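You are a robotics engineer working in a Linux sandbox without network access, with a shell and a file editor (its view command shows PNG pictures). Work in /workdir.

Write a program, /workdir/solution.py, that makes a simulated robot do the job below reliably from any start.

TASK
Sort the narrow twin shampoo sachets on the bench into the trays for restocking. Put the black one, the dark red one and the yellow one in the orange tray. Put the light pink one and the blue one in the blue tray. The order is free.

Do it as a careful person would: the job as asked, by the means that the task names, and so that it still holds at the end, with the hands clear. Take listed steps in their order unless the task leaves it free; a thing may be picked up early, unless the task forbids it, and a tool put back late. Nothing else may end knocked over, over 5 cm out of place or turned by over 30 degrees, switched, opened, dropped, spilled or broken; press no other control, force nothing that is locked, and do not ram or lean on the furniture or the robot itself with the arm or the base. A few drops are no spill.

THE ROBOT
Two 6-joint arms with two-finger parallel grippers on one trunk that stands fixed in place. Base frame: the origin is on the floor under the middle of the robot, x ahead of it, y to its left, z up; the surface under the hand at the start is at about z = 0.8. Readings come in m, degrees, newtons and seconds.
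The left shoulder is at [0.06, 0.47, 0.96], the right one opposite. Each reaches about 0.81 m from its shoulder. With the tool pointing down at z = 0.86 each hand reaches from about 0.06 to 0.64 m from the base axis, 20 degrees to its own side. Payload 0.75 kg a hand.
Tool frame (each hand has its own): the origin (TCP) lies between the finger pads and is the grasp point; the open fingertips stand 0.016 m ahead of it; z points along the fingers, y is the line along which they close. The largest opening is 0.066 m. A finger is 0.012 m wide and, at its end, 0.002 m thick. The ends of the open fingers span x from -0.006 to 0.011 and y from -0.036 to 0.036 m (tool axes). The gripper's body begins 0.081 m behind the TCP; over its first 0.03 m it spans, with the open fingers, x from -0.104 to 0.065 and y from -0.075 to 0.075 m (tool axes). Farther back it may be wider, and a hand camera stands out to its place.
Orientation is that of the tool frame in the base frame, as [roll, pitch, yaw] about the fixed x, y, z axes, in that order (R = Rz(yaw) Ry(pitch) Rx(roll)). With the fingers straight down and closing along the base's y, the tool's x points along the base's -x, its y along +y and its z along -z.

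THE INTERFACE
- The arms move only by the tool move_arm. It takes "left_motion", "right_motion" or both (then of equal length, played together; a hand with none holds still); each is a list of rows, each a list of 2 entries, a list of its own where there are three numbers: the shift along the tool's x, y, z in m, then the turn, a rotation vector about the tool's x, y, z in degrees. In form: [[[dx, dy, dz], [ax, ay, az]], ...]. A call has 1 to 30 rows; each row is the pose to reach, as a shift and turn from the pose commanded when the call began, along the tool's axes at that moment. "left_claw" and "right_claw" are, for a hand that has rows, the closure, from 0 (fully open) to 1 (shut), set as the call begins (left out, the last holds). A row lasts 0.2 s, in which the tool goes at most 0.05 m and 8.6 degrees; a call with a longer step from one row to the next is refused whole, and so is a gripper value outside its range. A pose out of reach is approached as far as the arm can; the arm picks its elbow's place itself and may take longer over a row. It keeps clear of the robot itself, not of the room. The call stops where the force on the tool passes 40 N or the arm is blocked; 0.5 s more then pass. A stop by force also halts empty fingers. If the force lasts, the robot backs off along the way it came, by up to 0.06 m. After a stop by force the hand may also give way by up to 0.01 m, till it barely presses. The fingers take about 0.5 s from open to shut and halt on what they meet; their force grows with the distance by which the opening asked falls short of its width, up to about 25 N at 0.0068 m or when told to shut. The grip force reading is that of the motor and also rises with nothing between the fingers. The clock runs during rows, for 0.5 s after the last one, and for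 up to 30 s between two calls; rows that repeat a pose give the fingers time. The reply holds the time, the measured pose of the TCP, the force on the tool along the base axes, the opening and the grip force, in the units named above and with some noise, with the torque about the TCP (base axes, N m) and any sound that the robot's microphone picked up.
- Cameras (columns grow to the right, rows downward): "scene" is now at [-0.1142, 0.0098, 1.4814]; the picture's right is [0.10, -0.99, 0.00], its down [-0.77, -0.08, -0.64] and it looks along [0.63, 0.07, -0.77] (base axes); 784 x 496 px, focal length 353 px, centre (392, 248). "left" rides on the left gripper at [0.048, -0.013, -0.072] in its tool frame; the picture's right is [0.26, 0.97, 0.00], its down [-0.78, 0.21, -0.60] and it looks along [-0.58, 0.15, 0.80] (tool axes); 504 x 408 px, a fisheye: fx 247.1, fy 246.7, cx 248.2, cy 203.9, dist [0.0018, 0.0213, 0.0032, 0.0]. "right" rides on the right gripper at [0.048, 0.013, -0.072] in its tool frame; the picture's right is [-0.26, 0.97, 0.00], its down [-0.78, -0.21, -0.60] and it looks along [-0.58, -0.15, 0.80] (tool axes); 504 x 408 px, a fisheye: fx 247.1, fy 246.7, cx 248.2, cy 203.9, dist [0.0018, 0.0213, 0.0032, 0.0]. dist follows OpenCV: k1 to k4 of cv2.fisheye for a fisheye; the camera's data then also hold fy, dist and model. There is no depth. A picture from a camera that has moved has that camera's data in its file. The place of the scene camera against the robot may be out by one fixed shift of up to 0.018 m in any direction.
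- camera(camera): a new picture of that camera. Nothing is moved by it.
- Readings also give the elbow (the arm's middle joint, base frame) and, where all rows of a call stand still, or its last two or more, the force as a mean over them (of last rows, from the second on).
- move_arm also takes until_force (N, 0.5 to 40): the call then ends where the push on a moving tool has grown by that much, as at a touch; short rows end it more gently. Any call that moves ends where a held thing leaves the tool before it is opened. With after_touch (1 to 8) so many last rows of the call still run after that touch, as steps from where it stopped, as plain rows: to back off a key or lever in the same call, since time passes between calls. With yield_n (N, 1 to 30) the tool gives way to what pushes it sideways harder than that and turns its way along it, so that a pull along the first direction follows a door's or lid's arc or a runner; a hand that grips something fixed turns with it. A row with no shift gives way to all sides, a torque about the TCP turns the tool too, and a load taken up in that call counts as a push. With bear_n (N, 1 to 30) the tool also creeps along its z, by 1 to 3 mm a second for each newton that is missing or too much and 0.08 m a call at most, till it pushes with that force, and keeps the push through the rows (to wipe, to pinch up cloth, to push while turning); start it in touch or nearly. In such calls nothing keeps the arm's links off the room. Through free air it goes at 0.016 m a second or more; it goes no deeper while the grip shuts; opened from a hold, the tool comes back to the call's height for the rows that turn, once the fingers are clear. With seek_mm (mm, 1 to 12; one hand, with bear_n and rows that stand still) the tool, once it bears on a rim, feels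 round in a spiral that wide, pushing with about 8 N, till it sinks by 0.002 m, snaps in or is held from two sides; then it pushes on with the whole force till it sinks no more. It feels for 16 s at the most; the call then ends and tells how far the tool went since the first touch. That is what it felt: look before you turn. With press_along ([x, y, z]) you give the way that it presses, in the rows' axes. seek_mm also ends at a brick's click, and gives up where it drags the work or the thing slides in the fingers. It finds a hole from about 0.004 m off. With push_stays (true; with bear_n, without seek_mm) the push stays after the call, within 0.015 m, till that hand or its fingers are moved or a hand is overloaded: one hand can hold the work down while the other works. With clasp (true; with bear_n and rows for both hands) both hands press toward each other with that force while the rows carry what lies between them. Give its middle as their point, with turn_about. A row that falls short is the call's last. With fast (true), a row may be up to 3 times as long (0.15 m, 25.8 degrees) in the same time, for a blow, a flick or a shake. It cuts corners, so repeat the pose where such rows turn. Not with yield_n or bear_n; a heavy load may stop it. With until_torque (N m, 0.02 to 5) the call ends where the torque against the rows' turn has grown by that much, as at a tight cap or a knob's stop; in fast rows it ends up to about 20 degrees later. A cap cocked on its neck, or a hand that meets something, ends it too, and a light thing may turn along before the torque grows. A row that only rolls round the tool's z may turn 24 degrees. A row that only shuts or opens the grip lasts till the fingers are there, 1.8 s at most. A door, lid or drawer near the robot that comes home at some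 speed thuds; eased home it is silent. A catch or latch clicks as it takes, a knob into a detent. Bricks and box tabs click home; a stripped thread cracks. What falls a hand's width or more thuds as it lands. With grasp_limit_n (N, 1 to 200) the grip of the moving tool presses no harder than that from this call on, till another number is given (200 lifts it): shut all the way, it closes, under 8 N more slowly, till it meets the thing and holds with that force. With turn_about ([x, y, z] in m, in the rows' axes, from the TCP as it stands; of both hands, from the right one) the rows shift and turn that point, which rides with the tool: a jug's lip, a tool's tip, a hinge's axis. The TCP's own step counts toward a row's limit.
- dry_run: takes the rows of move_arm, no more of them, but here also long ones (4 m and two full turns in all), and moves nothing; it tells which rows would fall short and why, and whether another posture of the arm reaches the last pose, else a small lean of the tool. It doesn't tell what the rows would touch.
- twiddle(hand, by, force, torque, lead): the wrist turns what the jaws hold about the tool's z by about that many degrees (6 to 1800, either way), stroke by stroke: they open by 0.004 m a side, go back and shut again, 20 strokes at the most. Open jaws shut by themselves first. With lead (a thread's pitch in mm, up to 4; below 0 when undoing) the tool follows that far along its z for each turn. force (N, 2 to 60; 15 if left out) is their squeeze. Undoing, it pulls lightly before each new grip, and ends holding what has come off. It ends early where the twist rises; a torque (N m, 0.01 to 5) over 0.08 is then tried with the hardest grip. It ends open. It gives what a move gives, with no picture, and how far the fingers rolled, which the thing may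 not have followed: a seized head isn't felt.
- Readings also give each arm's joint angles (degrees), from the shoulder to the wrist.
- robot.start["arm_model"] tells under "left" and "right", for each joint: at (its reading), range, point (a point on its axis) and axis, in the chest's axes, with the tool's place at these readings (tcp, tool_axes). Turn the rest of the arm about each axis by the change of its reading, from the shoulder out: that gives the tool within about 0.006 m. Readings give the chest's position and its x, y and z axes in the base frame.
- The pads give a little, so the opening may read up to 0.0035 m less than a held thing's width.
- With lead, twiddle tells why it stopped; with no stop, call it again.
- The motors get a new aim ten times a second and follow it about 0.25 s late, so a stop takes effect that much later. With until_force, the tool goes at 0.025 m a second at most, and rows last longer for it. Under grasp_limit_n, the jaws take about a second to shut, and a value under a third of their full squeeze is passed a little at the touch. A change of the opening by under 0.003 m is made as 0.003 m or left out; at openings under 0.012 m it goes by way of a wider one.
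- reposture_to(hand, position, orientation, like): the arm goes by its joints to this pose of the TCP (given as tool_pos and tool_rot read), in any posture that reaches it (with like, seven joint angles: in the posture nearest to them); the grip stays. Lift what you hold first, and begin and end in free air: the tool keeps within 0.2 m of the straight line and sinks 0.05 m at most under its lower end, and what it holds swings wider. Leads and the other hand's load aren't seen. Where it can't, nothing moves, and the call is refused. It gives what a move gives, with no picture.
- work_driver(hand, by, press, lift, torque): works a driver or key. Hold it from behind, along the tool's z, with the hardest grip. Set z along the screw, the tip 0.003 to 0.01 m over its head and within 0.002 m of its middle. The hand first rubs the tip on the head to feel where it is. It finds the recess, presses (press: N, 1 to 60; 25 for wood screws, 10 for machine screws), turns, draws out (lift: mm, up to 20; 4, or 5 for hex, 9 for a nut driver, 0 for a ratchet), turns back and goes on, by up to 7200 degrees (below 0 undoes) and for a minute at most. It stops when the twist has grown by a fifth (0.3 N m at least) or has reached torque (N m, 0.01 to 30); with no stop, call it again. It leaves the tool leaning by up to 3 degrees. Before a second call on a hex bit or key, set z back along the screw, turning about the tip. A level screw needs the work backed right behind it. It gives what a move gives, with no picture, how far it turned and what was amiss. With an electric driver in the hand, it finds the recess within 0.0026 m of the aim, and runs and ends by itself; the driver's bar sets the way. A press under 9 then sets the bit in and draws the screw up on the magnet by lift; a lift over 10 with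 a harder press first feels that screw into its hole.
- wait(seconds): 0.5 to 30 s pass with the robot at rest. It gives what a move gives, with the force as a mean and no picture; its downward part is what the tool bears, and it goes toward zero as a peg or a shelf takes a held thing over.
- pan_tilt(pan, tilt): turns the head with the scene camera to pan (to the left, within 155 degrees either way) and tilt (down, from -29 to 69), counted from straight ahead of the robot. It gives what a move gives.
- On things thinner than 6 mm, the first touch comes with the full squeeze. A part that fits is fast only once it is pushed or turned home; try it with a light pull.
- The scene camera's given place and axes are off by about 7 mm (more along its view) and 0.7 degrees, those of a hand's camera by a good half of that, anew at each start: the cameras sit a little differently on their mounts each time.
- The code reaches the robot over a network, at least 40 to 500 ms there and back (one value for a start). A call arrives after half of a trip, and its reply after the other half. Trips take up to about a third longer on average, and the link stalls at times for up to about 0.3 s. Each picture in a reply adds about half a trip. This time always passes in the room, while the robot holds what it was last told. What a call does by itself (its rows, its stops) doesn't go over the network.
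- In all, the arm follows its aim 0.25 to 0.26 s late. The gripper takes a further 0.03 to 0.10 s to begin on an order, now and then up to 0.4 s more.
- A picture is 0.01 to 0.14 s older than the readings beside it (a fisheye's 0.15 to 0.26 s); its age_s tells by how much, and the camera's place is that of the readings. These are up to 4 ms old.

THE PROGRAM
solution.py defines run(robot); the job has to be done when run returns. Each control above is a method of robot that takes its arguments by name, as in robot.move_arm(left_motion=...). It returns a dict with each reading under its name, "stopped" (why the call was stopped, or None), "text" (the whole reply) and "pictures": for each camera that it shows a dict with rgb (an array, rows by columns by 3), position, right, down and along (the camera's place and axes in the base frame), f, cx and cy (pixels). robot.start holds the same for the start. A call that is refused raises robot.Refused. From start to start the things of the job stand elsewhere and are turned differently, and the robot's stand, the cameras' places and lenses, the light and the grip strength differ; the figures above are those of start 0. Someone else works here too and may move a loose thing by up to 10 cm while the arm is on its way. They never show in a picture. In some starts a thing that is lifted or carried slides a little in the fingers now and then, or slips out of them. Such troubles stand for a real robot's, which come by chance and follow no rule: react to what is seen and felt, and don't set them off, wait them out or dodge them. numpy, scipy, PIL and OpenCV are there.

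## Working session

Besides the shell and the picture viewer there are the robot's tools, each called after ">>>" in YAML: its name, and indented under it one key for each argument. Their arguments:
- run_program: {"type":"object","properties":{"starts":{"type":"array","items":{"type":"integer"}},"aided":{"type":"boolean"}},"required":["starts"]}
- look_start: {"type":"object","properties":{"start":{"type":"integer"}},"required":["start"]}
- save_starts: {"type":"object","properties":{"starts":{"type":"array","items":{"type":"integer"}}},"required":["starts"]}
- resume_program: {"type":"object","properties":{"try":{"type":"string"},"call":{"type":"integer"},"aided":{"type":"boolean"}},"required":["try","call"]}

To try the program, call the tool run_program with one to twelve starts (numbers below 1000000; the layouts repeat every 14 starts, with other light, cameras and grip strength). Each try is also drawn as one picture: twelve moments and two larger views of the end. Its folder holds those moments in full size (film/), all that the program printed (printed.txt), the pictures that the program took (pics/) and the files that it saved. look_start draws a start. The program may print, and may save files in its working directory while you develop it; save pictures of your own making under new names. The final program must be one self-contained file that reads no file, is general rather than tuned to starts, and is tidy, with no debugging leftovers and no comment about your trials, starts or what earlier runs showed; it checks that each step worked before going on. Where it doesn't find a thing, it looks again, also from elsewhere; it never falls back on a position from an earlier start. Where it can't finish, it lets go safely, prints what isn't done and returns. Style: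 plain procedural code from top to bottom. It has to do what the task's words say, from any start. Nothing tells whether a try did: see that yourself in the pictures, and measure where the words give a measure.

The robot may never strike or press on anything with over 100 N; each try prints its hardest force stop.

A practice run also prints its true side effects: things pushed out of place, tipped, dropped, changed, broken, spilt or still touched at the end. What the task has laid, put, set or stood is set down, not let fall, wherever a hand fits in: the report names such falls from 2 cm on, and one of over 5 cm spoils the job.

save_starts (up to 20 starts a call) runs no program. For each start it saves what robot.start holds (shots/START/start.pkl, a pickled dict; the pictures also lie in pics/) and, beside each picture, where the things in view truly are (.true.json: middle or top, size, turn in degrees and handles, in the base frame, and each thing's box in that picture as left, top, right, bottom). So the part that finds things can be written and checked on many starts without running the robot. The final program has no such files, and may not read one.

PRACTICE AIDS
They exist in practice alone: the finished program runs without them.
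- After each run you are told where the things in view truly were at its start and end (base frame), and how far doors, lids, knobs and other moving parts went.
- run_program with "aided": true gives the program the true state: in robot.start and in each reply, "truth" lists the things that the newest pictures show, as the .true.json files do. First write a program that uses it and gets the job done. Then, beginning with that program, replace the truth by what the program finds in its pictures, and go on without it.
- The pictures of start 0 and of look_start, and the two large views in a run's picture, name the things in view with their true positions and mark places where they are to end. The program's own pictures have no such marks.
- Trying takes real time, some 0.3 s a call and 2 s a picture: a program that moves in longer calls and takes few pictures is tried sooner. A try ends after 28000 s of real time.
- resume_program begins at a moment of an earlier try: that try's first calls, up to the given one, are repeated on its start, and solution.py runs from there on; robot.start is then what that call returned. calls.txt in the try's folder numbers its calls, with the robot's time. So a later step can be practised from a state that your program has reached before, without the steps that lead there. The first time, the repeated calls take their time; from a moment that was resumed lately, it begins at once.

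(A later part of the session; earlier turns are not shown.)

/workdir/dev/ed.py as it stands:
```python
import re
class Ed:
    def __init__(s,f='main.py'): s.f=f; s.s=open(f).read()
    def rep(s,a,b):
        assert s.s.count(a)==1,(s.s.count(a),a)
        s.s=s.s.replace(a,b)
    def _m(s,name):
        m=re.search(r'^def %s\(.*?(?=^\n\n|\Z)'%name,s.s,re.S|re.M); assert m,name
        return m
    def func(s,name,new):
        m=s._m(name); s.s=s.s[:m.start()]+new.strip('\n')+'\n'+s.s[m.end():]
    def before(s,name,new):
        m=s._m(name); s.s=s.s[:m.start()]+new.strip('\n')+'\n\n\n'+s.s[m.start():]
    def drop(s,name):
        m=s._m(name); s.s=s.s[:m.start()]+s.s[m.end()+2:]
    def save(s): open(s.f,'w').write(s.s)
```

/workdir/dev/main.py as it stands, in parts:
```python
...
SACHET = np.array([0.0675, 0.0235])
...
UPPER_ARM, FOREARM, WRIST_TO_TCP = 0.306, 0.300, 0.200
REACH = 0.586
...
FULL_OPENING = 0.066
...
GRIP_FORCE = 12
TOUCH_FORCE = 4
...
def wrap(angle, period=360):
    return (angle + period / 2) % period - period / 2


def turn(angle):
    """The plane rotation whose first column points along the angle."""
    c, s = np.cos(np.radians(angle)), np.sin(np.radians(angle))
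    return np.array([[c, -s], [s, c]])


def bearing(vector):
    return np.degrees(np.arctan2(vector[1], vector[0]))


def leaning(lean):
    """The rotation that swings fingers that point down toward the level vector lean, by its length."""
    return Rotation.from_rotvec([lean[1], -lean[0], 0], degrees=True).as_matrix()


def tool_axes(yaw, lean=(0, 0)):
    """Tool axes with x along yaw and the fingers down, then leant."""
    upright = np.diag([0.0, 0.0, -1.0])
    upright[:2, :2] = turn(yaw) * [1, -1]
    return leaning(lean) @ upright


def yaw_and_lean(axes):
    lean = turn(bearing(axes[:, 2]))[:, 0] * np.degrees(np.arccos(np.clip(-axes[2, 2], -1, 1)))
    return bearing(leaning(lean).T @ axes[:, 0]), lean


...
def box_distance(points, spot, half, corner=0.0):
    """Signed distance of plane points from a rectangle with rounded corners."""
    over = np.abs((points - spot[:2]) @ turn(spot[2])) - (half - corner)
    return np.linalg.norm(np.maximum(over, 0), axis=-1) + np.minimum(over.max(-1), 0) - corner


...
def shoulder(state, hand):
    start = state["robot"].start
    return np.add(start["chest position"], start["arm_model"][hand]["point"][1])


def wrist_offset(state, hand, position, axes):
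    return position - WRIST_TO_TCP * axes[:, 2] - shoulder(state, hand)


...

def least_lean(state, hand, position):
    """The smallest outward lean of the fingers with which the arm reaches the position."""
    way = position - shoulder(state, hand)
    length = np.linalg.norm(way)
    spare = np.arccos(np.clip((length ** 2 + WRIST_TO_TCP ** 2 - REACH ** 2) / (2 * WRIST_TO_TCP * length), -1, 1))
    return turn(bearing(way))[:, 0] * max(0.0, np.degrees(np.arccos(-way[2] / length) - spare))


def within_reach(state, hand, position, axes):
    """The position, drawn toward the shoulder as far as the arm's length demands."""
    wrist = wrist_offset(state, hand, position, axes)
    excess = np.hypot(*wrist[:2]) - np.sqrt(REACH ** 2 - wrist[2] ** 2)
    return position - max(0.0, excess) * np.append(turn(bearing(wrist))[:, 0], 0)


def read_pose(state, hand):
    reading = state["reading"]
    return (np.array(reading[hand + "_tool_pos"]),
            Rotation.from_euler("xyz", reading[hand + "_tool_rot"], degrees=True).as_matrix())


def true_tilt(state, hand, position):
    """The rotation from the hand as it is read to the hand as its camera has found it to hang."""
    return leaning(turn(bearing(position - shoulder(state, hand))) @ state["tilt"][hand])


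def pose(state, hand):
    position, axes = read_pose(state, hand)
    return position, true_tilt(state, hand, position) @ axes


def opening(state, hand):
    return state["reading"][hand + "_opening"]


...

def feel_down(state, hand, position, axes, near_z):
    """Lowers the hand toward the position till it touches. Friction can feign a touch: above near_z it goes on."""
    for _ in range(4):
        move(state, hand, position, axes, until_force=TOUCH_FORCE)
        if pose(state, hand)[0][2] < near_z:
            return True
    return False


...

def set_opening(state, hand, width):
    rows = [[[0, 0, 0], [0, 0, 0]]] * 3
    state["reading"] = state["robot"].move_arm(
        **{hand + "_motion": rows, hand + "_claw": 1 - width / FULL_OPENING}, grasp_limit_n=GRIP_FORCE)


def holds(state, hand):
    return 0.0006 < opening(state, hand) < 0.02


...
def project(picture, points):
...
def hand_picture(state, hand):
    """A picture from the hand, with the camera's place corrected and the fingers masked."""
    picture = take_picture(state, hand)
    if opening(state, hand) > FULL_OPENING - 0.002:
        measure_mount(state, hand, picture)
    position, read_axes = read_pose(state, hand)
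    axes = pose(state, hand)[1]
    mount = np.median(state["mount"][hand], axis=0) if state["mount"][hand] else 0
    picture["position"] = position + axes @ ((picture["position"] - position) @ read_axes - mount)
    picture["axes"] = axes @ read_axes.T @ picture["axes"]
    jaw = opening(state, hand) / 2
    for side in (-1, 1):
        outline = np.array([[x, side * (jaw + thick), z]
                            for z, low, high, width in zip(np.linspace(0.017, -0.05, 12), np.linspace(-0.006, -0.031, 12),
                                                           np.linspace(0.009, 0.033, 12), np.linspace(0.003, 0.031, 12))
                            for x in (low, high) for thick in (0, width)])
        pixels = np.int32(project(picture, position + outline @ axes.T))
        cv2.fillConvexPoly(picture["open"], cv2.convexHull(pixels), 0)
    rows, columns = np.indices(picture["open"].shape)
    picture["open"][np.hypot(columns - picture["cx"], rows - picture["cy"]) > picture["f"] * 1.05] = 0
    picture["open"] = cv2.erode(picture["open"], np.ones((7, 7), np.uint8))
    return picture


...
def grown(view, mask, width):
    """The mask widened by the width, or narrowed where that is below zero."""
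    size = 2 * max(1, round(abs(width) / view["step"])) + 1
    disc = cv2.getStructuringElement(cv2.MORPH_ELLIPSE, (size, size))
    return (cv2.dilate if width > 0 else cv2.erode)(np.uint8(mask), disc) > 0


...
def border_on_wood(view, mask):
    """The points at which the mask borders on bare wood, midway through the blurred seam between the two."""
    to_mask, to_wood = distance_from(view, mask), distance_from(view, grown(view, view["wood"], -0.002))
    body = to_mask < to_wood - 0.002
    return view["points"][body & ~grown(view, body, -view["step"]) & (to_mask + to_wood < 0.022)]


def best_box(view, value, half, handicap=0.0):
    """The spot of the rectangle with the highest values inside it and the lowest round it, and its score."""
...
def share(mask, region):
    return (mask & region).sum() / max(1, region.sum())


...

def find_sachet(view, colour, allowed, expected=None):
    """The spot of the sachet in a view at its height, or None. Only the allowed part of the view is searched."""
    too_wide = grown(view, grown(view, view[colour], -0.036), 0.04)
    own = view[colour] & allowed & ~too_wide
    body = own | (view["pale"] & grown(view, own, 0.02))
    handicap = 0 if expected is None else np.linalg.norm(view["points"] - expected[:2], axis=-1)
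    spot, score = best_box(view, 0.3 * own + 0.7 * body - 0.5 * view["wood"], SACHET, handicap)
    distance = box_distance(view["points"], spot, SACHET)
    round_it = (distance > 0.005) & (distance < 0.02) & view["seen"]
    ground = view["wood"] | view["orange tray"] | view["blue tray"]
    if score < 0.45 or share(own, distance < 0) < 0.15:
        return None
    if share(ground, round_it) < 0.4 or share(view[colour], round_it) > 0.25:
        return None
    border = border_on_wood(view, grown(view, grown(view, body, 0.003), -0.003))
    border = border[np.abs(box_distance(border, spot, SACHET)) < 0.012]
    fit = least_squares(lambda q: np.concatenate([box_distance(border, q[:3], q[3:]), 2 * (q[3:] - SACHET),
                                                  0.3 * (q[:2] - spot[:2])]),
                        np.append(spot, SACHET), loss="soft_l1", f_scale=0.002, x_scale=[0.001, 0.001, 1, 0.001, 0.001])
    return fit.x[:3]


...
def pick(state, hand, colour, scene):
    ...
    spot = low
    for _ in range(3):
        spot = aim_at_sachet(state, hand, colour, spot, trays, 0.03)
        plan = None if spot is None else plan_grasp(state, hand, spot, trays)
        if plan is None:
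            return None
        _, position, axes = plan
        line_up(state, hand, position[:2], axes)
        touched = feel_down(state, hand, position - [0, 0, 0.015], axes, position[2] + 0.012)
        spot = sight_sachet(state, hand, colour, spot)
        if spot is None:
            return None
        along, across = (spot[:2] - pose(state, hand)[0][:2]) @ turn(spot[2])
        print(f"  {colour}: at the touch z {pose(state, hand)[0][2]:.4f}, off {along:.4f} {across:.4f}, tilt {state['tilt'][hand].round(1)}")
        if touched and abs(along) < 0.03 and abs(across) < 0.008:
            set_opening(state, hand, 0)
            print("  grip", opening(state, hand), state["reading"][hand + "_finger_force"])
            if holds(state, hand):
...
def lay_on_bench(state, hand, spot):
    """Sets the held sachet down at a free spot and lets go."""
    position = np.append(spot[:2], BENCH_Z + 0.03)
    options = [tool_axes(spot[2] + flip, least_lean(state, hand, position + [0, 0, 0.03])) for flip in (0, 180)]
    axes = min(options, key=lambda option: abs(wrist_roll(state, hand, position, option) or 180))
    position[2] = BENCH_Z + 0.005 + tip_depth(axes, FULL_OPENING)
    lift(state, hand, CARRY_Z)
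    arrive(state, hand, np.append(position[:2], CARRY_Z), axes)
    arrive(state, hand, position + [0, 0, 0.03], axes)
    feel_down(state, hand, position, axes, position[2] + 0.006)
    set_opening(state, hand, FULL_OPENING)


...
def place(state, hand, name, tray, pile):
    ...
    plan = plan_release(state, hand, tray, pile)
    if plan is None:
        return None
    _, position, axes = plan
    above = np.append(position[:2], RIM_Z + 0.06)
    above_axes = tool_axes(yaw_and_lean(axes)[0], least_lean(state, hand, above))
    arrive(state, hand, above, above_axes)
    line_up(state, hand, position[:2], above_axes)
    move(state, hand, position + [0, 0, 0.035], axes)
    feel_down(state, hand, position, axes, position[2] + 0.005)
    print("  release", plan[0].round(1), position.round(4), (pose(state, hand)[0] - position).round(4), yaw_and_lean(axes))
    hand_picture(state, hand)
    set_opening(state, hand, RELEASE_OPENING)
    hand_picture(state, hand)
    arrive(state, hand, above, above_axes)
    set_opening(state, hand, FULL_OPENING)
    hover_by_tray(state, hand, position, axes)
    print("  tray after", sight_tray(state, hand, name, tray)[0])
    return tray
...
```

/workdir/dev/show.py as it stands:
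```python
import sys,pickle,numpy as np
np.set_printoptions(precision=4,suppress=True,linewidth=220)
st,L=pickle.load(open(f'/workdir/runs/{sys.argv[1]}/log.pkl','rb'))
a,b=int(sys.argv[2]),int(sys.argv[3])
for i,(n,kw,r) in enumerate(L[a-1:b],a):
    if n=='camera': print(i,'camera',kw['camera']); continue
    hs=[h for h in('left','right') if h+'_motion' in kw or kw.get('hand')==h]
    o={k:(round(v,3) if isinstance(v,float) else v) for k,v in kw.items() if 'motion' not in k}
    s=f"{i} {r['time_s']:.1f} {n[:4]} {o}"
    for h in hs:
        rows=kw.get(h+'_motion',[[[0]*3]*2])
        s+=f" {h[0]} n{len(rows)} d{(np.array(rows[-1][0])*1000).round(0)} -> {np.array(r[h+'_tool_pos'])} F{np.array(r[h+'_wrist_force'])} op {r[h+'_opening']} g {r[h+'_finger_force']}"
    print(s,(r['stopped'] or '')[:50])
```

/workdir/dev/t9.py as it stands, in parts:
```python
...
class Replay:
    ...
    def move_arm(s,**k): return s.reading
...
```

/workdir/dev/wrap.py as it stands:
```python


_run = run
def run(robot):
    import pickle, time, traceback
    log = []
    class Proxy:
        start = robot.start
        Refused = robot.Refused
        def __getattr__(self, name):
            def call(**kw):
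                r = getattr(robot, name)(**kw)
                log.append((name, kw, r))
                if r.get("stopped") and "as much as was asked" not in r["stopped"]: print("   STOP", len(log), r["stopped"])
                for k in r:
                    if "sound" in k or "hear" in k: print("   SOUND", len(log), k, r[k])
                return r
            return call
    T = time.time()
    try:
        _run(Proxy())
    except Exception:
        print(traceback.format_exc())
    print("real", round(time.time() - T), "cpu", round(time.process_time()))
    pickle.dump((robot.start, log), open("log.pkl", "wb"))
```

```bash
cd /workdir/dev; python3 - <<'E'
from ed import Ed
e=Ed()
e.func('find_sachet','''
def find_sachet(view, colour, allowed, expected=None):
    """The spot of the sachet in a view at its height, or None. Only the allowed part of the view is searched."""
    too_wide = grown(view, grown(view, view[colour], -0.036), 0.04)
    own = view[colour] & allowed & ~too_wide
    ground = view["wood"] | view["orange tray"] | view["blue tray"]
    handicap = 0 if expected is None else np.linalg.norm(view["points"] - expected[:2], axis=-1)
    for _ in range(4):
        body = own | (view["pale"] & grown(view, own, 0.02))
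        spot, score = best_box(view, 0.3 * own + 0.7 * body - 0.5 * view["wood"], SACHET, handicap)
        if score < 0.45:
            return None
        distance = box_distance(view["points"], spot, SACHET)
        round_it = (distance > 0.005) & (distance < 0.02) & view["seen"]
        if share(own, distance < 0) > 0.15 and share(ground, round_it) > 0.4 and share(view[colour], round_it) < 0.25:
            return fit_sachet(view, body, spot)
        own &= distance > 0.02
    return None
''')
e.before('find_sachet','''
def fit_sachet(view, body, spot):
    """Refines a rough spot so that the sachet's outline follows the border of its body."""
    border = border_on_wood(view, grown(view, grown(view, body, 0.003), -0.003))
    border = border[np.abs(box_distance(border, spot, SACHET)) < 0.012]
    fit = least_squares(lambda q: np.concatenate([box_distance(border, q[:3], q[3:]), 2 * (q[3:] - SACHET),
                                                  0.3 * (q[:2] - spot[:2])]),
                        np.append(spot, SACHET), loss="soft_l1", f_scale=0.002, x_scale=[0.001, 0.001, 1, 0.001, 0.001])
    return fit.x[:3]
''')
e.func('wrist_offset','''
def true_tilt(state, hand, position):
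    """The rotation from the hand as it is read to the hand as its camera has found it to hang."""
    return leaning(turn(bearing(position - shoulder(state, hand))) @ state["tilt"][hand])


def wrist_offset(state, hand, position, axes):
    """The way from the shoulder to the wrist, as the motors have it."""
    return position - WRIST_TO_TCP * true_tilt(state, hand, position).T @ axes[:, 2] - shoulder(state, hand)
''')
i=e.s.rindex('def true_tilt'); j=e.s.index('def pose(',i); e.s=e.s[:i]+e.s[j:]
e.func('least_lean','''
def least_lean(state, hand, position):
    """The smallest outward lean of the fingers with which the arm reaches the position."""
    way = position - shoulder(state, hand)
    length = np.linalg.norm(way)
    spare = np.arccos(np.clip((length ** 2 + WRIST_TO_TCP ** 2 - REACH ** 2) / (2 * WRIST_TO_TCP * length), -1, 1))
    lean = np.degrees(np.arccos(-way[2] / length) - spare) + state["tilt"][hand][0]
    return turn(bearing(way))[:, 0] * max(0.0, lean)
''')
e.func('move','''
def move(state, hand, position, axes, step=0.03):
    """Moves the hand along a line, by that step a row, turning it the way that its wrist allows."""
    begin, begin_axes = pose(state, hand)
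    position = np.asarray(position, float)
    (yaw0, lean0), (yaw1, lean1) = yaw_and_lean(begin_axes), yaw_and_lean(axes)
    arm0 = bearing(wrist_offset(state, hand, begin, begin_axes))
    arm1 = bearing(wrist_offset(state, hand, position, axes))
    spin = wrap(yaw1 - arm1 - 180) - wrap(yaw0 - arm0 - 180) + wrap(arm1 - arm0)
    count = int(max(np.linalg.norm(position - begin) / step, np.hypot(spin, np.linalg.norm(lean1 - lean0)) / 7)) + 1
    way = []
    for part in np.arange(1, count + 1) / count:
        point = begin + part * (position - begin)
        point_axes = tool_axes(yaw0 + part * spin, lean0 + part * (lean1 - lean0))
        way.append((within_reach(state, hand, point, point_axes), true_tilt(state, hand, point).T @ point_axes))
    way.append(way[-1])
    origin, origin_axes = read_pose(state, hand)
    while way:
        piece, way = way[:30], way[30:]
        rows = [[((point - origin) @ origin_axes).tolist(),
                 Rotation.from_matrix(origin_axes.T @ point_axes).as_rotvec(degrees=True).tolist()]
                for point, point_axes in piece]
        state["reading"] = state["robot"].move_arm(**{hand + "_motion": rows})
        if state["reading"]["stopped"]:
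            return
        origin, origin_axes = piece[-1]
''')
e.func('arrive','''
def arrive(state, hand, position, axes, step=0.03, within=0.008):
    """Moves the hand, and once more where the joints' friction has left it short. Tells whether it got there."""
    for _ in range(2):
        move(state, hand, position, axes, step)
        if np.linalg.norm(pose(state, hand)[0] - within_reach(state, hand, position, axes)) < within:
            return True
    return False


def stand(state, hand, rows, **options):
    """Keeps the hand's aim for so many rows, while the options act."""
    state["reading"] = state["robot"].move_arm(**{hand + "_motion": [[[0, 0, 0], [0, 0, 0]]] * rows}, **options)
''')
e.func('feel_down','''
def feel_down(state, hand):
    """Lets the hand sink till its fingertips bear lightly on something. Tells whether they do."""
    for _ in range(8):
        before, axes = pose(state, hand)
        stand(state, hand, 5, bear_n=TOUCH_FORCE, press_along=(-axes[2]).tolist())
        if before[2] - pose(state, hand)[0][2] < 0.0015:
            return True
    return False
''')
e.func('set_opening','''
def set_opening(state, hand, width):
    stand(state, hand, 1, **{hand + "_claw": 1 - width / FULL_OPENING}, grasp_limit_n=GRIP_FORCE)
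''')
e.rep('0.0006 < opening(state, hand) < 0.02','0.0011 < opening(state, hand) < 0.02')
e.rep('''        touched = feel_down(state, hand, position - [0, 0, 0.015], axes, position[2] + 0.012)
''','''        move(state, hand, position + [0, 0, 0.01], axes, 0.01)
        touched = feel_down(state, hand)
''')
e.rep('''    feel_down(state, hand, position, axes, position[2] + 0.006)
''','''    arrive(state, hand, position, axes, 0.008, 0.004)
''')
e.rep('''    move(state, hand, position + [0, 0, 0.035], axes)
    feel_down(state, hand, position, axes, position[2] + 0.005)
''','''    move(state, hand, position + [0, 0, 0.03], axes, 0.01)
    arrive(state, hand, position, axes, 0.008, 0.004)
''')
e.rep('''                            for z, low, high, width in zip(np.linspace(0.017, -0.05, 12), np.linspace(-0.006, -0.031, 12),
                                                           np.linspace(0.009, 0.033, 12), np.linspace(0.003, 0.031, 12))
                            for x in (low, high) for thick in (0, width)])
        pixels = np.int32(project(picture, position + outline @ axes.T))
''','''                            for z, low, high, width in zip(np.linspace(0.017, -0.05, 12), np.linspace(-0.006, -0.031, 12),
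                                                           np.linspace(0.009, 0.033, 12), np.linspace(0.003, 0.031, 12))
                            for x in (low, high) for thick in (0, width)])
        pixels = np.int32(project(picture, position + outline @ axes.T))
        pixels = np.vstack([pixels, pixels + [0, len(picture["open"])]])
''')
e.save()
w=Ed('wrap.py')
w.rep('''                r = getattr(robot, name)(**kw)
''','''                if log and log[-1][2].get("time_s", 0) > LIMIT: raise KeyboardInterrupt
                r = getattr(robot, name)(**kw)
''')
w.rep('except Exception:','except (Exception, KeyboardInterrupt):')
w.rep('_run = run','LIMIT = 400\n_run = run')
w.save()
E
python3 t9.py 0 5; cat main.py wrap.py > ../solution.py; python3 t8.py | tail -8
```

```text
0  blue   -1  -10  -0 | bluy   16   -8  -0 | dard   -4   -7   1 | oray   13   -4   0 | ligk   -0  -12  -1 | blak   -2   -6   1 | yelw    3   -8  -0 | 2.6
0  blue    3   -7  -0 | bluy   22   -6   0 | dard    0   -3   2 | oray   20   -1   0 | ligk    2  -10  -1 | blak    2   -3   2 | yelw   10   -2   1 | 2.4
0  blue   -5  -11   0 | bluy    9   -9  -0 | dard  -10  -11   1 | oray    5   -7   1 | ligk   -5  -12  -0 | blak   -7   -8   2 | yelw   -5  -14   0 | 2.8
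5  blue   16  -12  -0 | bluy   27  -13  -0 | dard   20   -4   1 | oray   25  -11   0 | ligk   12  -12  -1 | blak   18   -9   0 | yelw   15  -12   0 | 3.0
5  blue   21   -7  -1 | bluy   35  -10  -0 | dard   26   -1   1 | oray   31   -6   1 | ligk   18   -8  -0 | blak   23   -3   0 | yelw   20   -5   0 | 2.7
5  blue   10  -15  -1 | bluy   17  -16  -0 | dard   14  -16   0 | oray   14  -15  -0 | ligk    6  -14  -0 | blak   12  -13   0 | yelw    7  -18   0 | 2.8
1 [  0.256  -0.232 168.8  ] [array([ 0.   , -0.004, -0.002])] 0.4
2 [  0.253  -0.233 169.195] [array([ 0.   , -0.004, -0.002])] 0.3
3 [  0.257  -0.233 168.401] [array([ 0.   , -0.004, -0.002])] 0.3
13 [ 0.241 -0.067 10.224] [array([ 0.   , -0.004, -0.002])] 0.3
19 [0.328 0.21  5.602] [array([ 0.003, -0.   , -0.006])] 0.3
25 [0.331 0.192 0.754] [array([ 0.003, -0.   , -0.006])] 0.3
26 None [array([ 0.003, -0.   , -0.006])] 0.3
29 [ 0.302  0.376 22.747] [array([ 0.003, -0.   , -0.006])] 0.4
```

>>> run_program:
  starts: [0]
  aided: true

```text
start 0: the program ran to its end; ended at 400 s after 282 calls; force stops 0; side effects: strip pink is still touched; picture: runs/008_start0/film.png
truly, at the start (base frame, m): shampoo twin sachet middle [0.281, -0.04, 0.808], turned 95.0 degrees; softener tray middle [0.579, -0.046, 0.83], turned 3.0 degrees; shampoo twin sachet middle [0.325, 0.374, 0.809], turned 107.0 degrees; orange powder tray middle [0.605, 0.175, 0.83], turned 97.0 degrees; shampoo twin sachet middle [0.263, -0.227, 0.808], turned 80.0 degrees; shampoo twin sachet middle [0.346, 0.211, 0.809], turned 93.0 degrees; shampoo twin sachet middle [0.546, 0.472, 0.808], turned -23.0 degrees
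truly, at the end (base frame, m): shampoo twin sachet middle [0.584, -0.033, 0.811]; softener tray middle [0.579, -0.046, 0.83], turned 3.0 degrees; shampoo twin sachet middle [0.574, 0.183, 0.815]; orange powder tray middle [0.592, 0.174, 0.83], turned 96.0 degrees; shampoo twin sachet middle [0.571, -0.021, 0.909]; shampoo twin sachet middle [0.568, 0.184, 0.809]; shampoo twin sachet middle [0.602, 0.179, 0.815]; kitchen scale middle [0.6, -0.285, 0.809], turned -90.0 degrees; kitchen scale tare button middle [0.514, -0.34, 0.819], slid to -0.0 (shut 0.0, open 0.002); green powder tray middle [0.915, 0.089, 0.83], turned -90.0 degrees; split sachet middle [0.575, -0.455, 0.807], turned -86.0 degrees; split sachet middle [0.755, -0.43, 0.807], turned -98.0 degrees; spray bottle trigger middle [0.93, -0.274, 1.025], turned to -0.0 degrees (shut 0.0, open 20.0)
truly, parts that move: kitchen scale tare button slides from 0 (shut) to 2 (open) mm: -0 at the start, -0 to -0 on the way, -0 at the end; middle bench drawer slides from 0 (shut) to 330 (open) mm: -0 at the start, -0 to -0 on the way, -0 at the end; left bench drawer slides from 0 (shut) to 330 (open) mm: 0 at the start, 0 to 0 on the way, 0 at the end; spray bottle trigger turns from 0 (shut) to 20 (open) degrees: -0 at the start, -0 to -0 on the way, -0 at the end
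[ 7.24923704, -3.93636127]))
  tray after [ 0.5921557   0.18091924 96.35655188]
survey {'orange tray': [0.604, 0.17, 97.772], 'blue tray': [0.595, -0.053, 2.864], 'dark red': [0.879, 0.326, 91.661], 'blue': [0.28, -0.05, 4.934], 'light pink': [0.262, -0.239, 169.48]}
blue (np.float64(15.702482420372538), 'right', None) 228.2
  blue: at the touch z 0.8194, off -0.0027 -0.0035, tilt [1.4 0.1]
  grip 0.0022 10.7
  tray [ 0.5821 -0.0532  1.1956]
  release 13.3 [ 0.5739 -0.0454  0.8335] [0.0005 0.0007 0.002 ] (np.float64(-178.80437575048032), array([20.09629303, 16.60385976]))
  tray after [ 0.57496516 -0.05472535  0.54392354]
survey {'orange tray': [0.604, 0.17, 97.741], 'blue tray': [0.595, -0.053, 2.902], 'dark red': [0.879, 0.326, 90.701], 'black': [0.728, -0.651, 10.704], 'light pink': [0.262, -0.239, 169.557]}
light pink (np.float64(17.845869227742206), 'right', None) 277.0
  light pink: at the touch z 0.8184, off 0.0019 0.0045, tilt [-0.3  1.7]
  grip 0.0461 9.2
  light pink: at the touch z 0.8181, off 0.0020 0.0051, tilt [-0.3  1.7]
  grip 0.041 8.7
  light pink: at the touch z 0.8181, off -0.0003 -0.0034, tilt [-0.3  1.7]
  grip 0.0389 7.6
survey {'orange tray': [0.604, 0.17, 97.805], 'blue tray': [0.595, -0.053, 2.963], 'dark red': [0.879, 0.324, 90.692], 'light pink': [0.262, -0.242, 2.682]}
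light pink (np.float64(14.109518095971879), 'right', None) 348.3
  light pink: at the touch z 0.8178, off -0.0064 -0.0038, tilt [0.4 0.7]
  grip 0.0393 9.0
  light pink: at the touch z 0.8179, off 0.0013 -0.0024, tilt [0.4 0.7]
  grip 0.0109 7.3
  tray [ 0.5782 -0.0551  0.1894]
Traceback (most recent call last):
  File "solution.py", line 788, in run
    _run(Proxy())
    ~~~~^^^^^^^^^
  File "solution.py", line 759, in run
    if place(state, hand, goal, scene["trays"][goal] + state["bias"][hand], pile) is not None:
       ~~~~~^^^^^^^^^^^^^^^^^^^^^^^^^^^^^^^^^^^^^^^^^^^^^^^^^^^^^^^^^^^^^^^^^^^^^
  File "solution.py", line 724, in place
    move(state, hand, position + [0, 0, 0.03], axes, 0.01)
    ~~~~^^^^^^^^^^^^^^^^^^^^^^^^^^^^^^^^^^^^^^^^^^^^^^^^^^
  File "solution.py", line 193, in move
    state["reading"] = state["robot"].move_arm(**{hand + "_motion": rows})
                       ~~~~~~~~~~~~~~~~~~~~~~~^^^^^^^^^^^^^^^^^^^^^^^^^^^^
  File "solution.py", line 778, in call
    if log and log[-1][2].get("time_s", 0) > LIMIT: raise KeyboardInterrupt
                                                    ^^^^^^^^^^^^^^^^^^^^^^^
KeyboardInterrupt

real 783 cpu 41
```

```bash
cd /workdir; head -28 runs/008_start0/printed.txt | cut -c1-250; python3 dev/show.py 008_start0 1 125 | cut -c1-170
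```

```text
survey {'orange tray': [0.618, 0.171, 97.345], 'blue tray': [0.595, -0.054, 3.046], 'yellow': [0.549, 0.464, 67.18], 'dark red': [0.321, 0.367, 18.32], 'black': [0.344, 0.205, 4.889], 'blue': [0.28, -0.05, 4.922], 'light pink': [0.262, -0.239, 169.46
black (np.float64(9.988135725354192), 'left', None) 7.6
  black: at the touch z 0.8180, off 0.0170 0.0032, tilt [0. 0.]
  grip 0.002 12.5
  tray [ 0.5948  0.1713 97.7392]
  tray [ 0.5929  0.1688 98.4384]
  release 4.9 [0.5997 0.1779 0.8286] [-0.0008  0.0016 -0.0018] (np.float64(-81.56164742062765), array([ 8.22054627, -4.45187722]))
  tray after [ 0.58319984  0.16973195 96.03080081]
survey {'orange tray': [0.605, 0.171, 97.791], 'blue tray': [0.595, -0.053, 2.866], 'yellow': [0.549, 0.464, 67.38], 'dark red': [0.321, 0.366, 18.37], 'blue': [0.28, -0.05, 4.906], 'light pink': [0.262, -0.239, 169.5]}
dark red (np.float64(9.148874151525183), 'left', None) 64.6
  dark red: at the touch z 0.8189, off -0.0034 0.0019, tilt [-0.9  4.7]
  grip 0.0451 9.4
  dark red: at the touch z 0.8191, off -0.0049 0.0007, tilt [-0.9  4.7]
  grip 0.0452 10.7
  dark red: at the touch z 0.8191, off -0.0049 0.0027, tilt [-0.9  4.7]
  grip 0.0403 6.6
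survey {'orange tray': [0.605, 0.171, 97.55], 'blue tray': [0.595, -0.053, 2.993], 'yellow': [0.549, 0.464, 67.148], 'dark red': [0.323, 0.376, 16.767], 'blue': [0.28, -0.05, 4.867], 'light pink': [0.262, -0.239, 169.394]}
dark red (np.float64(6.989147428297657), 'left', None) 127.8
  dark red: at the touch z 0.8192, off -0.0055 0.0010, tilt [0.6 6.2]
  grip 0.002 12.1
  tray [ 0.5937  0.1827 95.6467]
  release 3.6 [0.5929 0.1906 0.8325] [-0.0008  0.0004 -0.0005] (np.float64(-84.35328718798809), array([ 6.00706298, -3.15079221]))
  tray after [ 0.59120963  0.18509677 96.59039117]
survey {'orange tray': [0.604, 0.17, 97.645], 'blue tray': [0.595, -0.053, 2.859], 'yellow': [0.549, 0.464, 66.915], 'dark red': [0.879, 0.324, 90.472], 'blue': [0.28, -0.05, 4.874], 'light pink': [0.263, -0.239, 169.474]}
yellow (np.float64(10.802167124219931), 'left', None) 179.6
  yellow: at the touch z 0.8174, off -0.0032 0.0032, tilt [1.1 5.1]
  grip 0.0155 6.5
  tray [ 0.5912  0.1817 95.6149]
1 camera left
2 camera right
3 2.5 move {} l n8 d[ 78. 175.  36.] -> [0.222  0.4697 1.1303] F[ 9.2 -2.1  8.9] op 0.0659 g 0.0 
4 6.5 move {} r n17 d[  71. -459.  -79.] -> [ 0.2215 -0.4724  1.1262] F[ 6.5  0.9 -0.7] op 0.0659 g 0.0 
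5 7.6 pan_ {'pan': 0, 'tilt': 48} 
6 camera scene
7 14.6 move {} l n13 d[-108. -266.  204.] -> [0.327  0.2084 0.9273] F[-9.7 10.4 -2.1] op 0.0659 g 0.0 
8 15.6 move {} l n2 d[-2. -5. -9.] -> [0.3295 0.2019 0.9351] F[-6.9  7.9 -2.4] op 0.0659 g 0.0 
9 camera left
10 17.4 move {} l n4 d[17. 10. 79.] -> [0.3164 0.2078 0.8608] F[ 3.1 -2.2  6.6] op 0.0659 g 0.0 
11 camera left
12 19.1 move {} l n3 d[-9. 30.  5.] -> [0.3186 0.2383 0.8453] F[ 9.5 -9.8 -2.2] op 0.0659 g 0.0 
13 20.1 move {} l n2 d[ -4.  -0. -11.] -> [0.3223 0.2386 0.8546] F[10.2 -9.7 -3.4] op 0.0659 g 0.1 
14 camera left
15 21.8 move {} l n3 d[-12.  41.  -1.] -> [0.3299 0.2795 0.8574] F[11.7 -8.4 -2.6] op 0.0659 g 0.1 
16 camera left
17 23.3 move {} l n2 d[-5.  2. 11.] -> [0.3372 0.2809 0.8555] F[ 0.2 -1.1  5.8] op 0.0659 g 0.1 
18 24.3 move {} l n2 d[2. 2. 9.] -> [0.3347 0.2834 0.8447] F[-2.2  0.2  4.6] op 0.0659 g 0.1 
19 camera left
20 25.8 move {} l n2 d[-16.  -1.  -0.] -> [0.3475 0.2864 0.8427] F[-12.1   6.4   0.3] op 0.0659 g 0.1 
21 26.9 move {} l n3 d[-3. -2. 17.] -> [0.3536 0.2842 0.8288] F[-2.6  0.   5. ] op 0.0659 g 0.1 
22 28.5 move {'bear_n': 4, 'press_along': [0.006981260297961553, 0.00523583623467467, 0.9999619232868698]} l n5 d[0 0 0] -> [0.3548 0.2831 0.8217] F[ 1.4 -1.5  6.4] op 0.
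23 30.1 move {'bear_n': 4, 'press_along': [0.010471784116245792, 0.008726057016895699, 0.9999070945174658]} l n5 d[0 0 0] -> [0.356  0.2828 0.818 ] F[-0.9 -0.7 15.5] op 0
24 31.7 move {'bear_n': 4, 'press_along': [0.012217000835247167, 0.01047100260344144, 0.9998705431179931]} l n5 d[0 0 0] -> [0.3559 0.283  0.818 ] F[ 1.3 -0.5 11.5] op 0.
25 camera left
26 37.5 move {'left_claw': 1.0, 'grasp_limit_n': 12} l n1 d[0 0 0] -> [0.3573 0.2815 0.8185] F[-2.6 -1.1 12.9] op 0.002 g 12.5 
27 39.3 move {} l n6 d[  -2.   -2. -131.] -> [0.3519 0.2863 0.9318] F[-0.9  1.1 -9.7] op 0.002 g 12.1 
28 40.3 move {} l n2 d[ -4.  -5. -18.] -> [0.3576 0.2825 0.9506] F[ 1.4  0.4 -8.6] op 0.002 g 12.7 
29 43.8 move {} l n14 d[-197. -160.   -8.] -> [0.5791 0.154  0.9828] F[-19.4  10.9  -5.5] op 0.002 g 12.3 
30 44.8 move {} l n2 d[-8.  4. 17.] -> [0.5803 0.1574 0.969 ] F[ 5.5 -5.1  6.4] op 0.002 g 13.0 
31 camera left
32 46.1 move {} l n2 d[-8. 24.  0.] -> [0.5584 0.1657 0.9589] F[-16.9  10.1  -4.4] op 0.002 g 12.4 
33 camera left
34 47.6 move {} l n3 d[-10. -37.  43.] -> [0.5962 0.1754 0.9173] F[-17.9   9.5  -1.1] op 0.002 g 12.4 
35 48.6 move {} l n2 d[-2. -4.  0.] -> [0.6006 0.1771 0.9162] F[ 9.  -5.3  3.9] op 0.002 g 12.4 
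36 50.6 move {} l n7 d[-11.  14.  55.] -> [0.5983 0.179  0.865 ] F[-0.9  0.2  4.8] op 0.002 g 11.9 
37 52.4 move {} l n6 d[-3.  4. 36.] -> [0.5989 0.1795 0.8268] F[-28.7  14.9   1.1] op 0.002 g 12.7 
38 camera left
39 53.8 move {'left_claw': 0.091, 'grasp_limit_n': 12} l n1 d[0 0 0] -> [0.6002 0.1796 0.828 ] F[-9.3  4.9  4.3] op 0.0599 g 0.0 
40 camera left
41 55.5 move {} l n5 d[ 10. -11. -91.] -> [0.5968 0.1813 0.8902] F[ 0.   0.3 -7.8] op 0.0602 g 0.0 
42 56.7 move {} l n3 d[  7.  -7. -28.] -> [0.6002 0.1773 0.9241] F[ 27.8 -14.    1.6] op 0.0602 g 0.1 
43 57.7 move {'left_claw': 0.0, 'grasp_limit_n': 12} l n1 d[0 0 0] -> [0.6002 0.177  0.9244] F[ 25.4 -13.    0.8] op 0.0659 g 0.0 
44 58.9 move {} l n3 d[ 16.  40. -44.] -> [0.5544 0.16   0.9593] F[ 1.6 -0.9 -7.2] op 0.0659 g 0.1 
45 camera left
46 63.5 move {} l n18 d[-335.  261. -238.] -> [0.2138 0.4715 1.1339] F[ 7.7 -1.8  3.6] op 0.0659 g 0.1 
47 64.6 pan_ {'pan': 0, 'tilt': 48} 
48 camera scene
49 70.9 move {} l n10 d[ -85. -104.  214.] -> [0.3073 0.3629 0.9306] F[1.6 0.7 6.2] op 0.0659 g 0.1 
50 71.9 move {} l n2 d[ 1. -1. -5.] -> [0.303  0.3636 0.9309] F[-7.9  5.  -5.5] op 0.0659 g 0.1 
51 camera left
52 73.8 move {} l n4 d[ 8. -0. 75.] -> [0.2988 0.3586 0.8617] F[2.5 0.2 6.9] op 0.0659 g 0.0 
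53 camera left
54 75.5 move {} l n2 d[-2. 12. 16.] -> [0.2973 0.3691 0.8454] F[ 1.7 -2.3  6.7] op 0.0659 g 0.0 
55 camera left
56 76.9 move {} l n2 d[-19.  -0.  -1.] -> [0.3106 0.3769 0.843 ] F[-11.4   1.9   0.3] op 0.0659 g 0.0 
57 77.9 move {} l n2 d[-4. -3.  0.] -> [0.3137 0.3768 0.8425] F[-10.8   3.    2.5] op 0.0659 g 0.0 
58 79.1 move {} l n3 d[-2. -1. 17.] -> [0.3204 0.3745 0.8287] F[ 0.  -1.1  7.4] op 0.0659 g 0.0 
59 80.7 move {'bear_n': 4, 'press_along': [0.008493458168031641, 0.0066159712926422, 0.9999420433666159]} l n5 d[0 0 0] -> [0.3216 0.374  0.8221] F[ 1.3 -1.   7. ] op 0.0
60 82.3 move {'bear_n': 4, 'press_along': [0.01037380938897123, 0.008444327062567663, 0.9999105347075915]} l n5 d[0 0 0] -> [0.3215 0.374  0.8189] F[ 2.4  1.8 15.8] op 0.
61 83.8 move {'bear_n': 4, 'press_along': [0.012123411238180762, 0.008448138512954593, 0.9998908199676686]} l n5 d[0 0 0] -> [0.3215 0.374  0.8189] F[ 1.4  1.6 15.6] op 0
62 camera left
63 87.3 move {'left_claw': 1.0, 'grasp_limit_n': 12} l n1 d[0 0 0] -> [0.3188 0.3817 0.8177] F[-4.4 13.8 24.6] op 0.0451 g 9.4 
64 88.3 move {'left_claw': 0.0, 'grasp_limit_n': 12} l n1 d[0 0 0] -> [0.3217 0.3734 0.8192] F[-2.6  0.3 11.6] op 0.0657 g 0.0 
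65 89.5 move {} l n3 d[  1.  -3. -42.] -> [0.3136 0.3756 0.848 ] F[ -0.7   1.8 -11.3] op 0.0659 g 0.1 
66 90.5 move {} l n2 d[ -6.  -6. -13.] -> [0.3217 0.3735 0.8615] F[ -0.8   1.8 -10. ] op 0.0659 g 0.0 
67 91.5 move {} l n2 d[18.  4. 16.] -> [0.3096 0.3686 0.8524] F[ 8.4 -1.6  1.6] op 0.0659 g 0.1 
68 92.5 move {} l n2 d[5. 3. 6.] -> [0.3043 0.3684 0.849 ] F[4.9 0.7 5.3] op 0.0659 g 0.0 
69 camera left
70 93.9 move {} l n2 d[-17.   7.  -1.] -> [0.3129 0.3801 0.8469] F[-11.7   1.7   0.1] op 0.0659 g 0.0 
71 95.3 move {} l n4 d[-5.  0. 21.] -> [0.3206 0.3804 0.8281] F[-3.2  0.   5.4] op 0.0659 g 0.0 
72 96.9 move {'bear_n': 4, 'press_along': [0.00020190985956884073, 0.0021775672402996873, 0.9999976087138023]} l n5 d[0 0 0] -> [0.3223 0.3799 0.8221] F[ 0.7 -0.6  6.3] o
73 98.5 move {'bear_n': 4, 'press_along': [0.0020506756950053055, 0.0039789207996289615, 0.999989981409046]} l n5 d[0 0 0] -> [0.3238 0.3799 0.819 ] F[ 3.6 -0.1 19.2] op 
74 100.1 move {'bear_n': 4, 'press_along': [0.005401200446192225, 0.0056555828826719435, 0.9999694202404379]} l n5 d[0 0 0] -> [0.3237 0.3799 0.8191] F[ 2.5  0.7 15.7] op
75 camera left
76 104.0 move {'left_claw': 1.0, 'grasp_limit_n': 12} l n1 d[0 0 0] -> [0.3209 0.3883 0.8179] F[-6.4 17.  21.8] op 0.0452 g 10.7 
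77 105.0 move {'left_claw': 0.0, 'grasp_limit_n': 12} l n1 d[0 0 0] -> [0.3233 0.3802 0.8189] F[-0.9  1.4 14.8] op 0.0655 g 0.1 
78 106.2 move {} l n3 d[  1.  -3. -42.] -> [0.3154 0.3819 0.8499] F[ -1.5  -0.5 -10.4] op 0.0657 g 0.0 
79 107.2 move {} l n2 d[ -6.  -5. -11.] -> [0.323  0.38   0.8602] F[-0.6  1.1 -9.3] op 0.0657 g 0.1 
80 108.2 move {} l n2 d[19.  1. 15.] -> [0.3104 0.3739 0.8503] F[12.9 -2.5 -3.5] op 0.0657 g 0.0 
81 camera left
82 109.7 move {} l n2 d[-10.  10.  -1.] -> [0.3126 0.385  0.8509] F[-7.6 -0.5 -4.8] op 0.0657 g 0.1 
83 111.1 move {} l n4 d[-5.  2. 25.] -> [0.3224 0.3843 0.8319] F[ 1.8 -1.5  5.7] op 0.0657 g 0.0 
84 112.7 move {'bear_n': 4, 'press_along': [0.014312980891646282, 0.011856740350804685, 0.9998272632241277]} l n5 d[0 0 0] -> [0.3231 0.3843 0.8244] F[ 2.3 -0.7  7.2] op 
85 114.2 move {'bear_n': 4, 'press_along': [0.01625665779562703, 0.013699508955854837, 0.9997739967271029]} l n5 d[0 0 0] -> [0.3231 0.3842 0.8191] F[ 0.6  1.3 17.9] op 0
86 115.8 move {'bear_n': 4, 'press_along': [0.016282499699245938, 0.013712270562672711, 0.9997734012462829]} l n5 d[0 0 0] -> [0.3229 0.3844 0.8191] F[ 4.4  0.7 12.1] op 
87 camera left
88 119.5 move {'left_claw': 1.0, 'grasp_limit_n': 12} l n1 d[0 0 0] -> [0.3206 0.3914 0.818 ] F[-3.3 11.6 17.1] op 0.0403 g 6.6 
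89 120.5 move {'left_claw': 0.0, 'grasp_limit_n': 12} l n1 d[0 0 0] -> [0.3233 0.3817 0.8193] F[-1.3 -3.2  8.9] op 0.065 g 0.1 
90 121.7 move {} l n3 d[  1.  -4. -41.] -> [0.3158 0.3851 0.8495] F[ -0.9   1.3 -10.8] op 0.0659 g 0.0 
91 122.7 move {} l n2 d[ -5.  -6. -11.] -> [0.3227 0.3819 0.8604] F[ -0.8   0.  -10. ] op 0.0659 g 0.2 
92 124.1 move {} l n4 d[  1.  -6. -69.] -> [0.3224 0.382  0.9298] F[ -0.3  -0.5 -10.3] op 0.0659 g 0.1 
93 126.7 move {} l n10 d[  73.   96. -209.] -> [0.2191 0.4706 1.1295] F[ 1.5 -2.8 -9.1] op 0.0659 g 0.2 
94 127.8 pan_ {'pan': 0, 'tilt': 48} 
95 camera scene
96 133.5 move {} l n9 d[-75. -71. 213.] -> [0.3036 0.3807 0.9362] F[2.5 1.8 7.1] op 0.0659 g 0.1 
97 134.4 move {} l n2 d[ 4.  3. 10.] -> [0.2989 0.3811 0.9253] F[ 0.9 -1.1  6.7] op 0.0659 g 0.1 
98 135.4 move {} l n2 d[  0.  -1. -11.] -> [0.2945 0.3822 0.9268] F[-1.8  0.3 -9.1] op 0.0659 g 0.0 
99 136.4 move {} l n2 d[-4. -3. -9.] -> [0.2985 0.3815 0.9351] F[ -0.6  -1.1 -10.3] op 0.0659 g 0.0 
100 camera left
101 138.3 move {} l n4 d[-4.  3. 79.] -> [0.3071 0.3781 0.8666] F[ 2.2 -0.3  8.1] op 0.0659 g 0.0 
102 139.3 move {} l n2 d[ 7.  4. 10.] -> [0.3007 0.3788 0.8568] F[ 2.  -0.2  7.3] op 0.0659 g 0.2 
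103 camera left
104 140.7 move {} l n2 d[-4.  2. 11.] -> [0.2974 0.3809 0.842 ] F[-11.8   1.5   3.4] op 0.0659 g 0.1 
105 camera left
106 142.2 move {} l n2 d[-24.  -3.  -2.] -> [0.3202 0.3861 0.8423] F[-10.3   1.7   3.1] op 0.0659 g 0.1 
107 143.4 move {} l n3 d[-2.  1. 16.] -> [0.326  0.385  0.8288] F[ 0.7 -1.   7.8] op 0.0659 g 0.0 
108 145.0 move {'bear_n': 4, 'press_along': [0.00812137185179525, 0.004560769348287395, 0.9999566204102042]} l n5 d[0 0 0] -> [0.3265 0.3848 0.8212] F[3.6 1.  7.4] op 0.0
109 146.6 move {'bear_n': 4, 'press_along': [0.01028429289950982, 0.006705126546048533, 0.9999246344587968]} l n5 d[0 0 0] -> [0.3266 0.3849 0.8192] F[ 2.1  0.7 12.4] op 
110 148.2 move {'bear_n': 4, 'press_along': [0.010248979403800351, 0.006671541921378562, 0.9999252216788871]} l n5 d[0 0 0] -> [0.3266 0.3849 0.8192] F[ 1.3  0.9 11.3] op
111 camera left
112 154.4 move {'left_claw': 1.0, 'grasp_limit_n': 12} l n1 d[0 0 0] -> [0.3248 0.3823 0.8187] F[ 3.2 -2.6 11.4] op 0.002 g 12.1 
113 156.2 move {} l n6 d[   9.  -11. -130.] -> [0.3209 0.385  0.9381] F[ 0.2  0.1 -9.9] op 0.002 g 12.6 
114 157.2 move {} l n2 d[ -2.  -5. -12.] -> [0.3246 0.3827 0.9502] F[  0.5   0.9 -10.2] op 0.002 g 11.9 
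115 160.4 move {} l n13 d[-147. -282.   -3.] -> [0.5626 0.1705 0.9782] F[-27.1  16.   -7.5] op 0.002 g 12.3 
116 161.7 move {} l n3 d[-1.  4. 11.] -> [0.5616 0.1682 0.9686] F[-17.6   9.   -3.4] op 0.0018 g 12.5 
117 camera left
118 163.4 move {} l n4 d[-26. -30.  47.] -> [0.5918 0.1876 0.9247] F[ 5.6 -4.7  5.1] op 0.0018 g 11.9 
119 165.6 move {} l n8 d[-16.   8.  60.] -> [0.5901 0.1918 0.8621] F[ 3.4 -1.8  4.5] op 0.0018 g 11.4 
120 167.2 move {} l n5 d[-3. -2. 30.] -> [0.5921 0.191  0.832 ] F[-4.8  2.   4.4] op 0.002 g 12.9 
121 camera left
122 168.7 move {'left_claw': 0.091, 'grasp_limit_n': 12} l n1 d[0 0 0] -> [0.5913 0.192  0.8281] F[-16.5   7.3   1.4] op 0.0602 g 0.1 
123 camera left
124 170.4 move {} l n5 d[ 15.  -3. -91.] -> [0.592  0.193  0.8994] F[ 29.5 -13.3   1. ] op 0.0602 g 0.0 
125 171.4 move {} l n2 d[  6.  -2. -20.] -> [0.5932 0.1916 0.9179] F[ 24.1 -11.7   0.8] op 0.0602 g 0.0 
```

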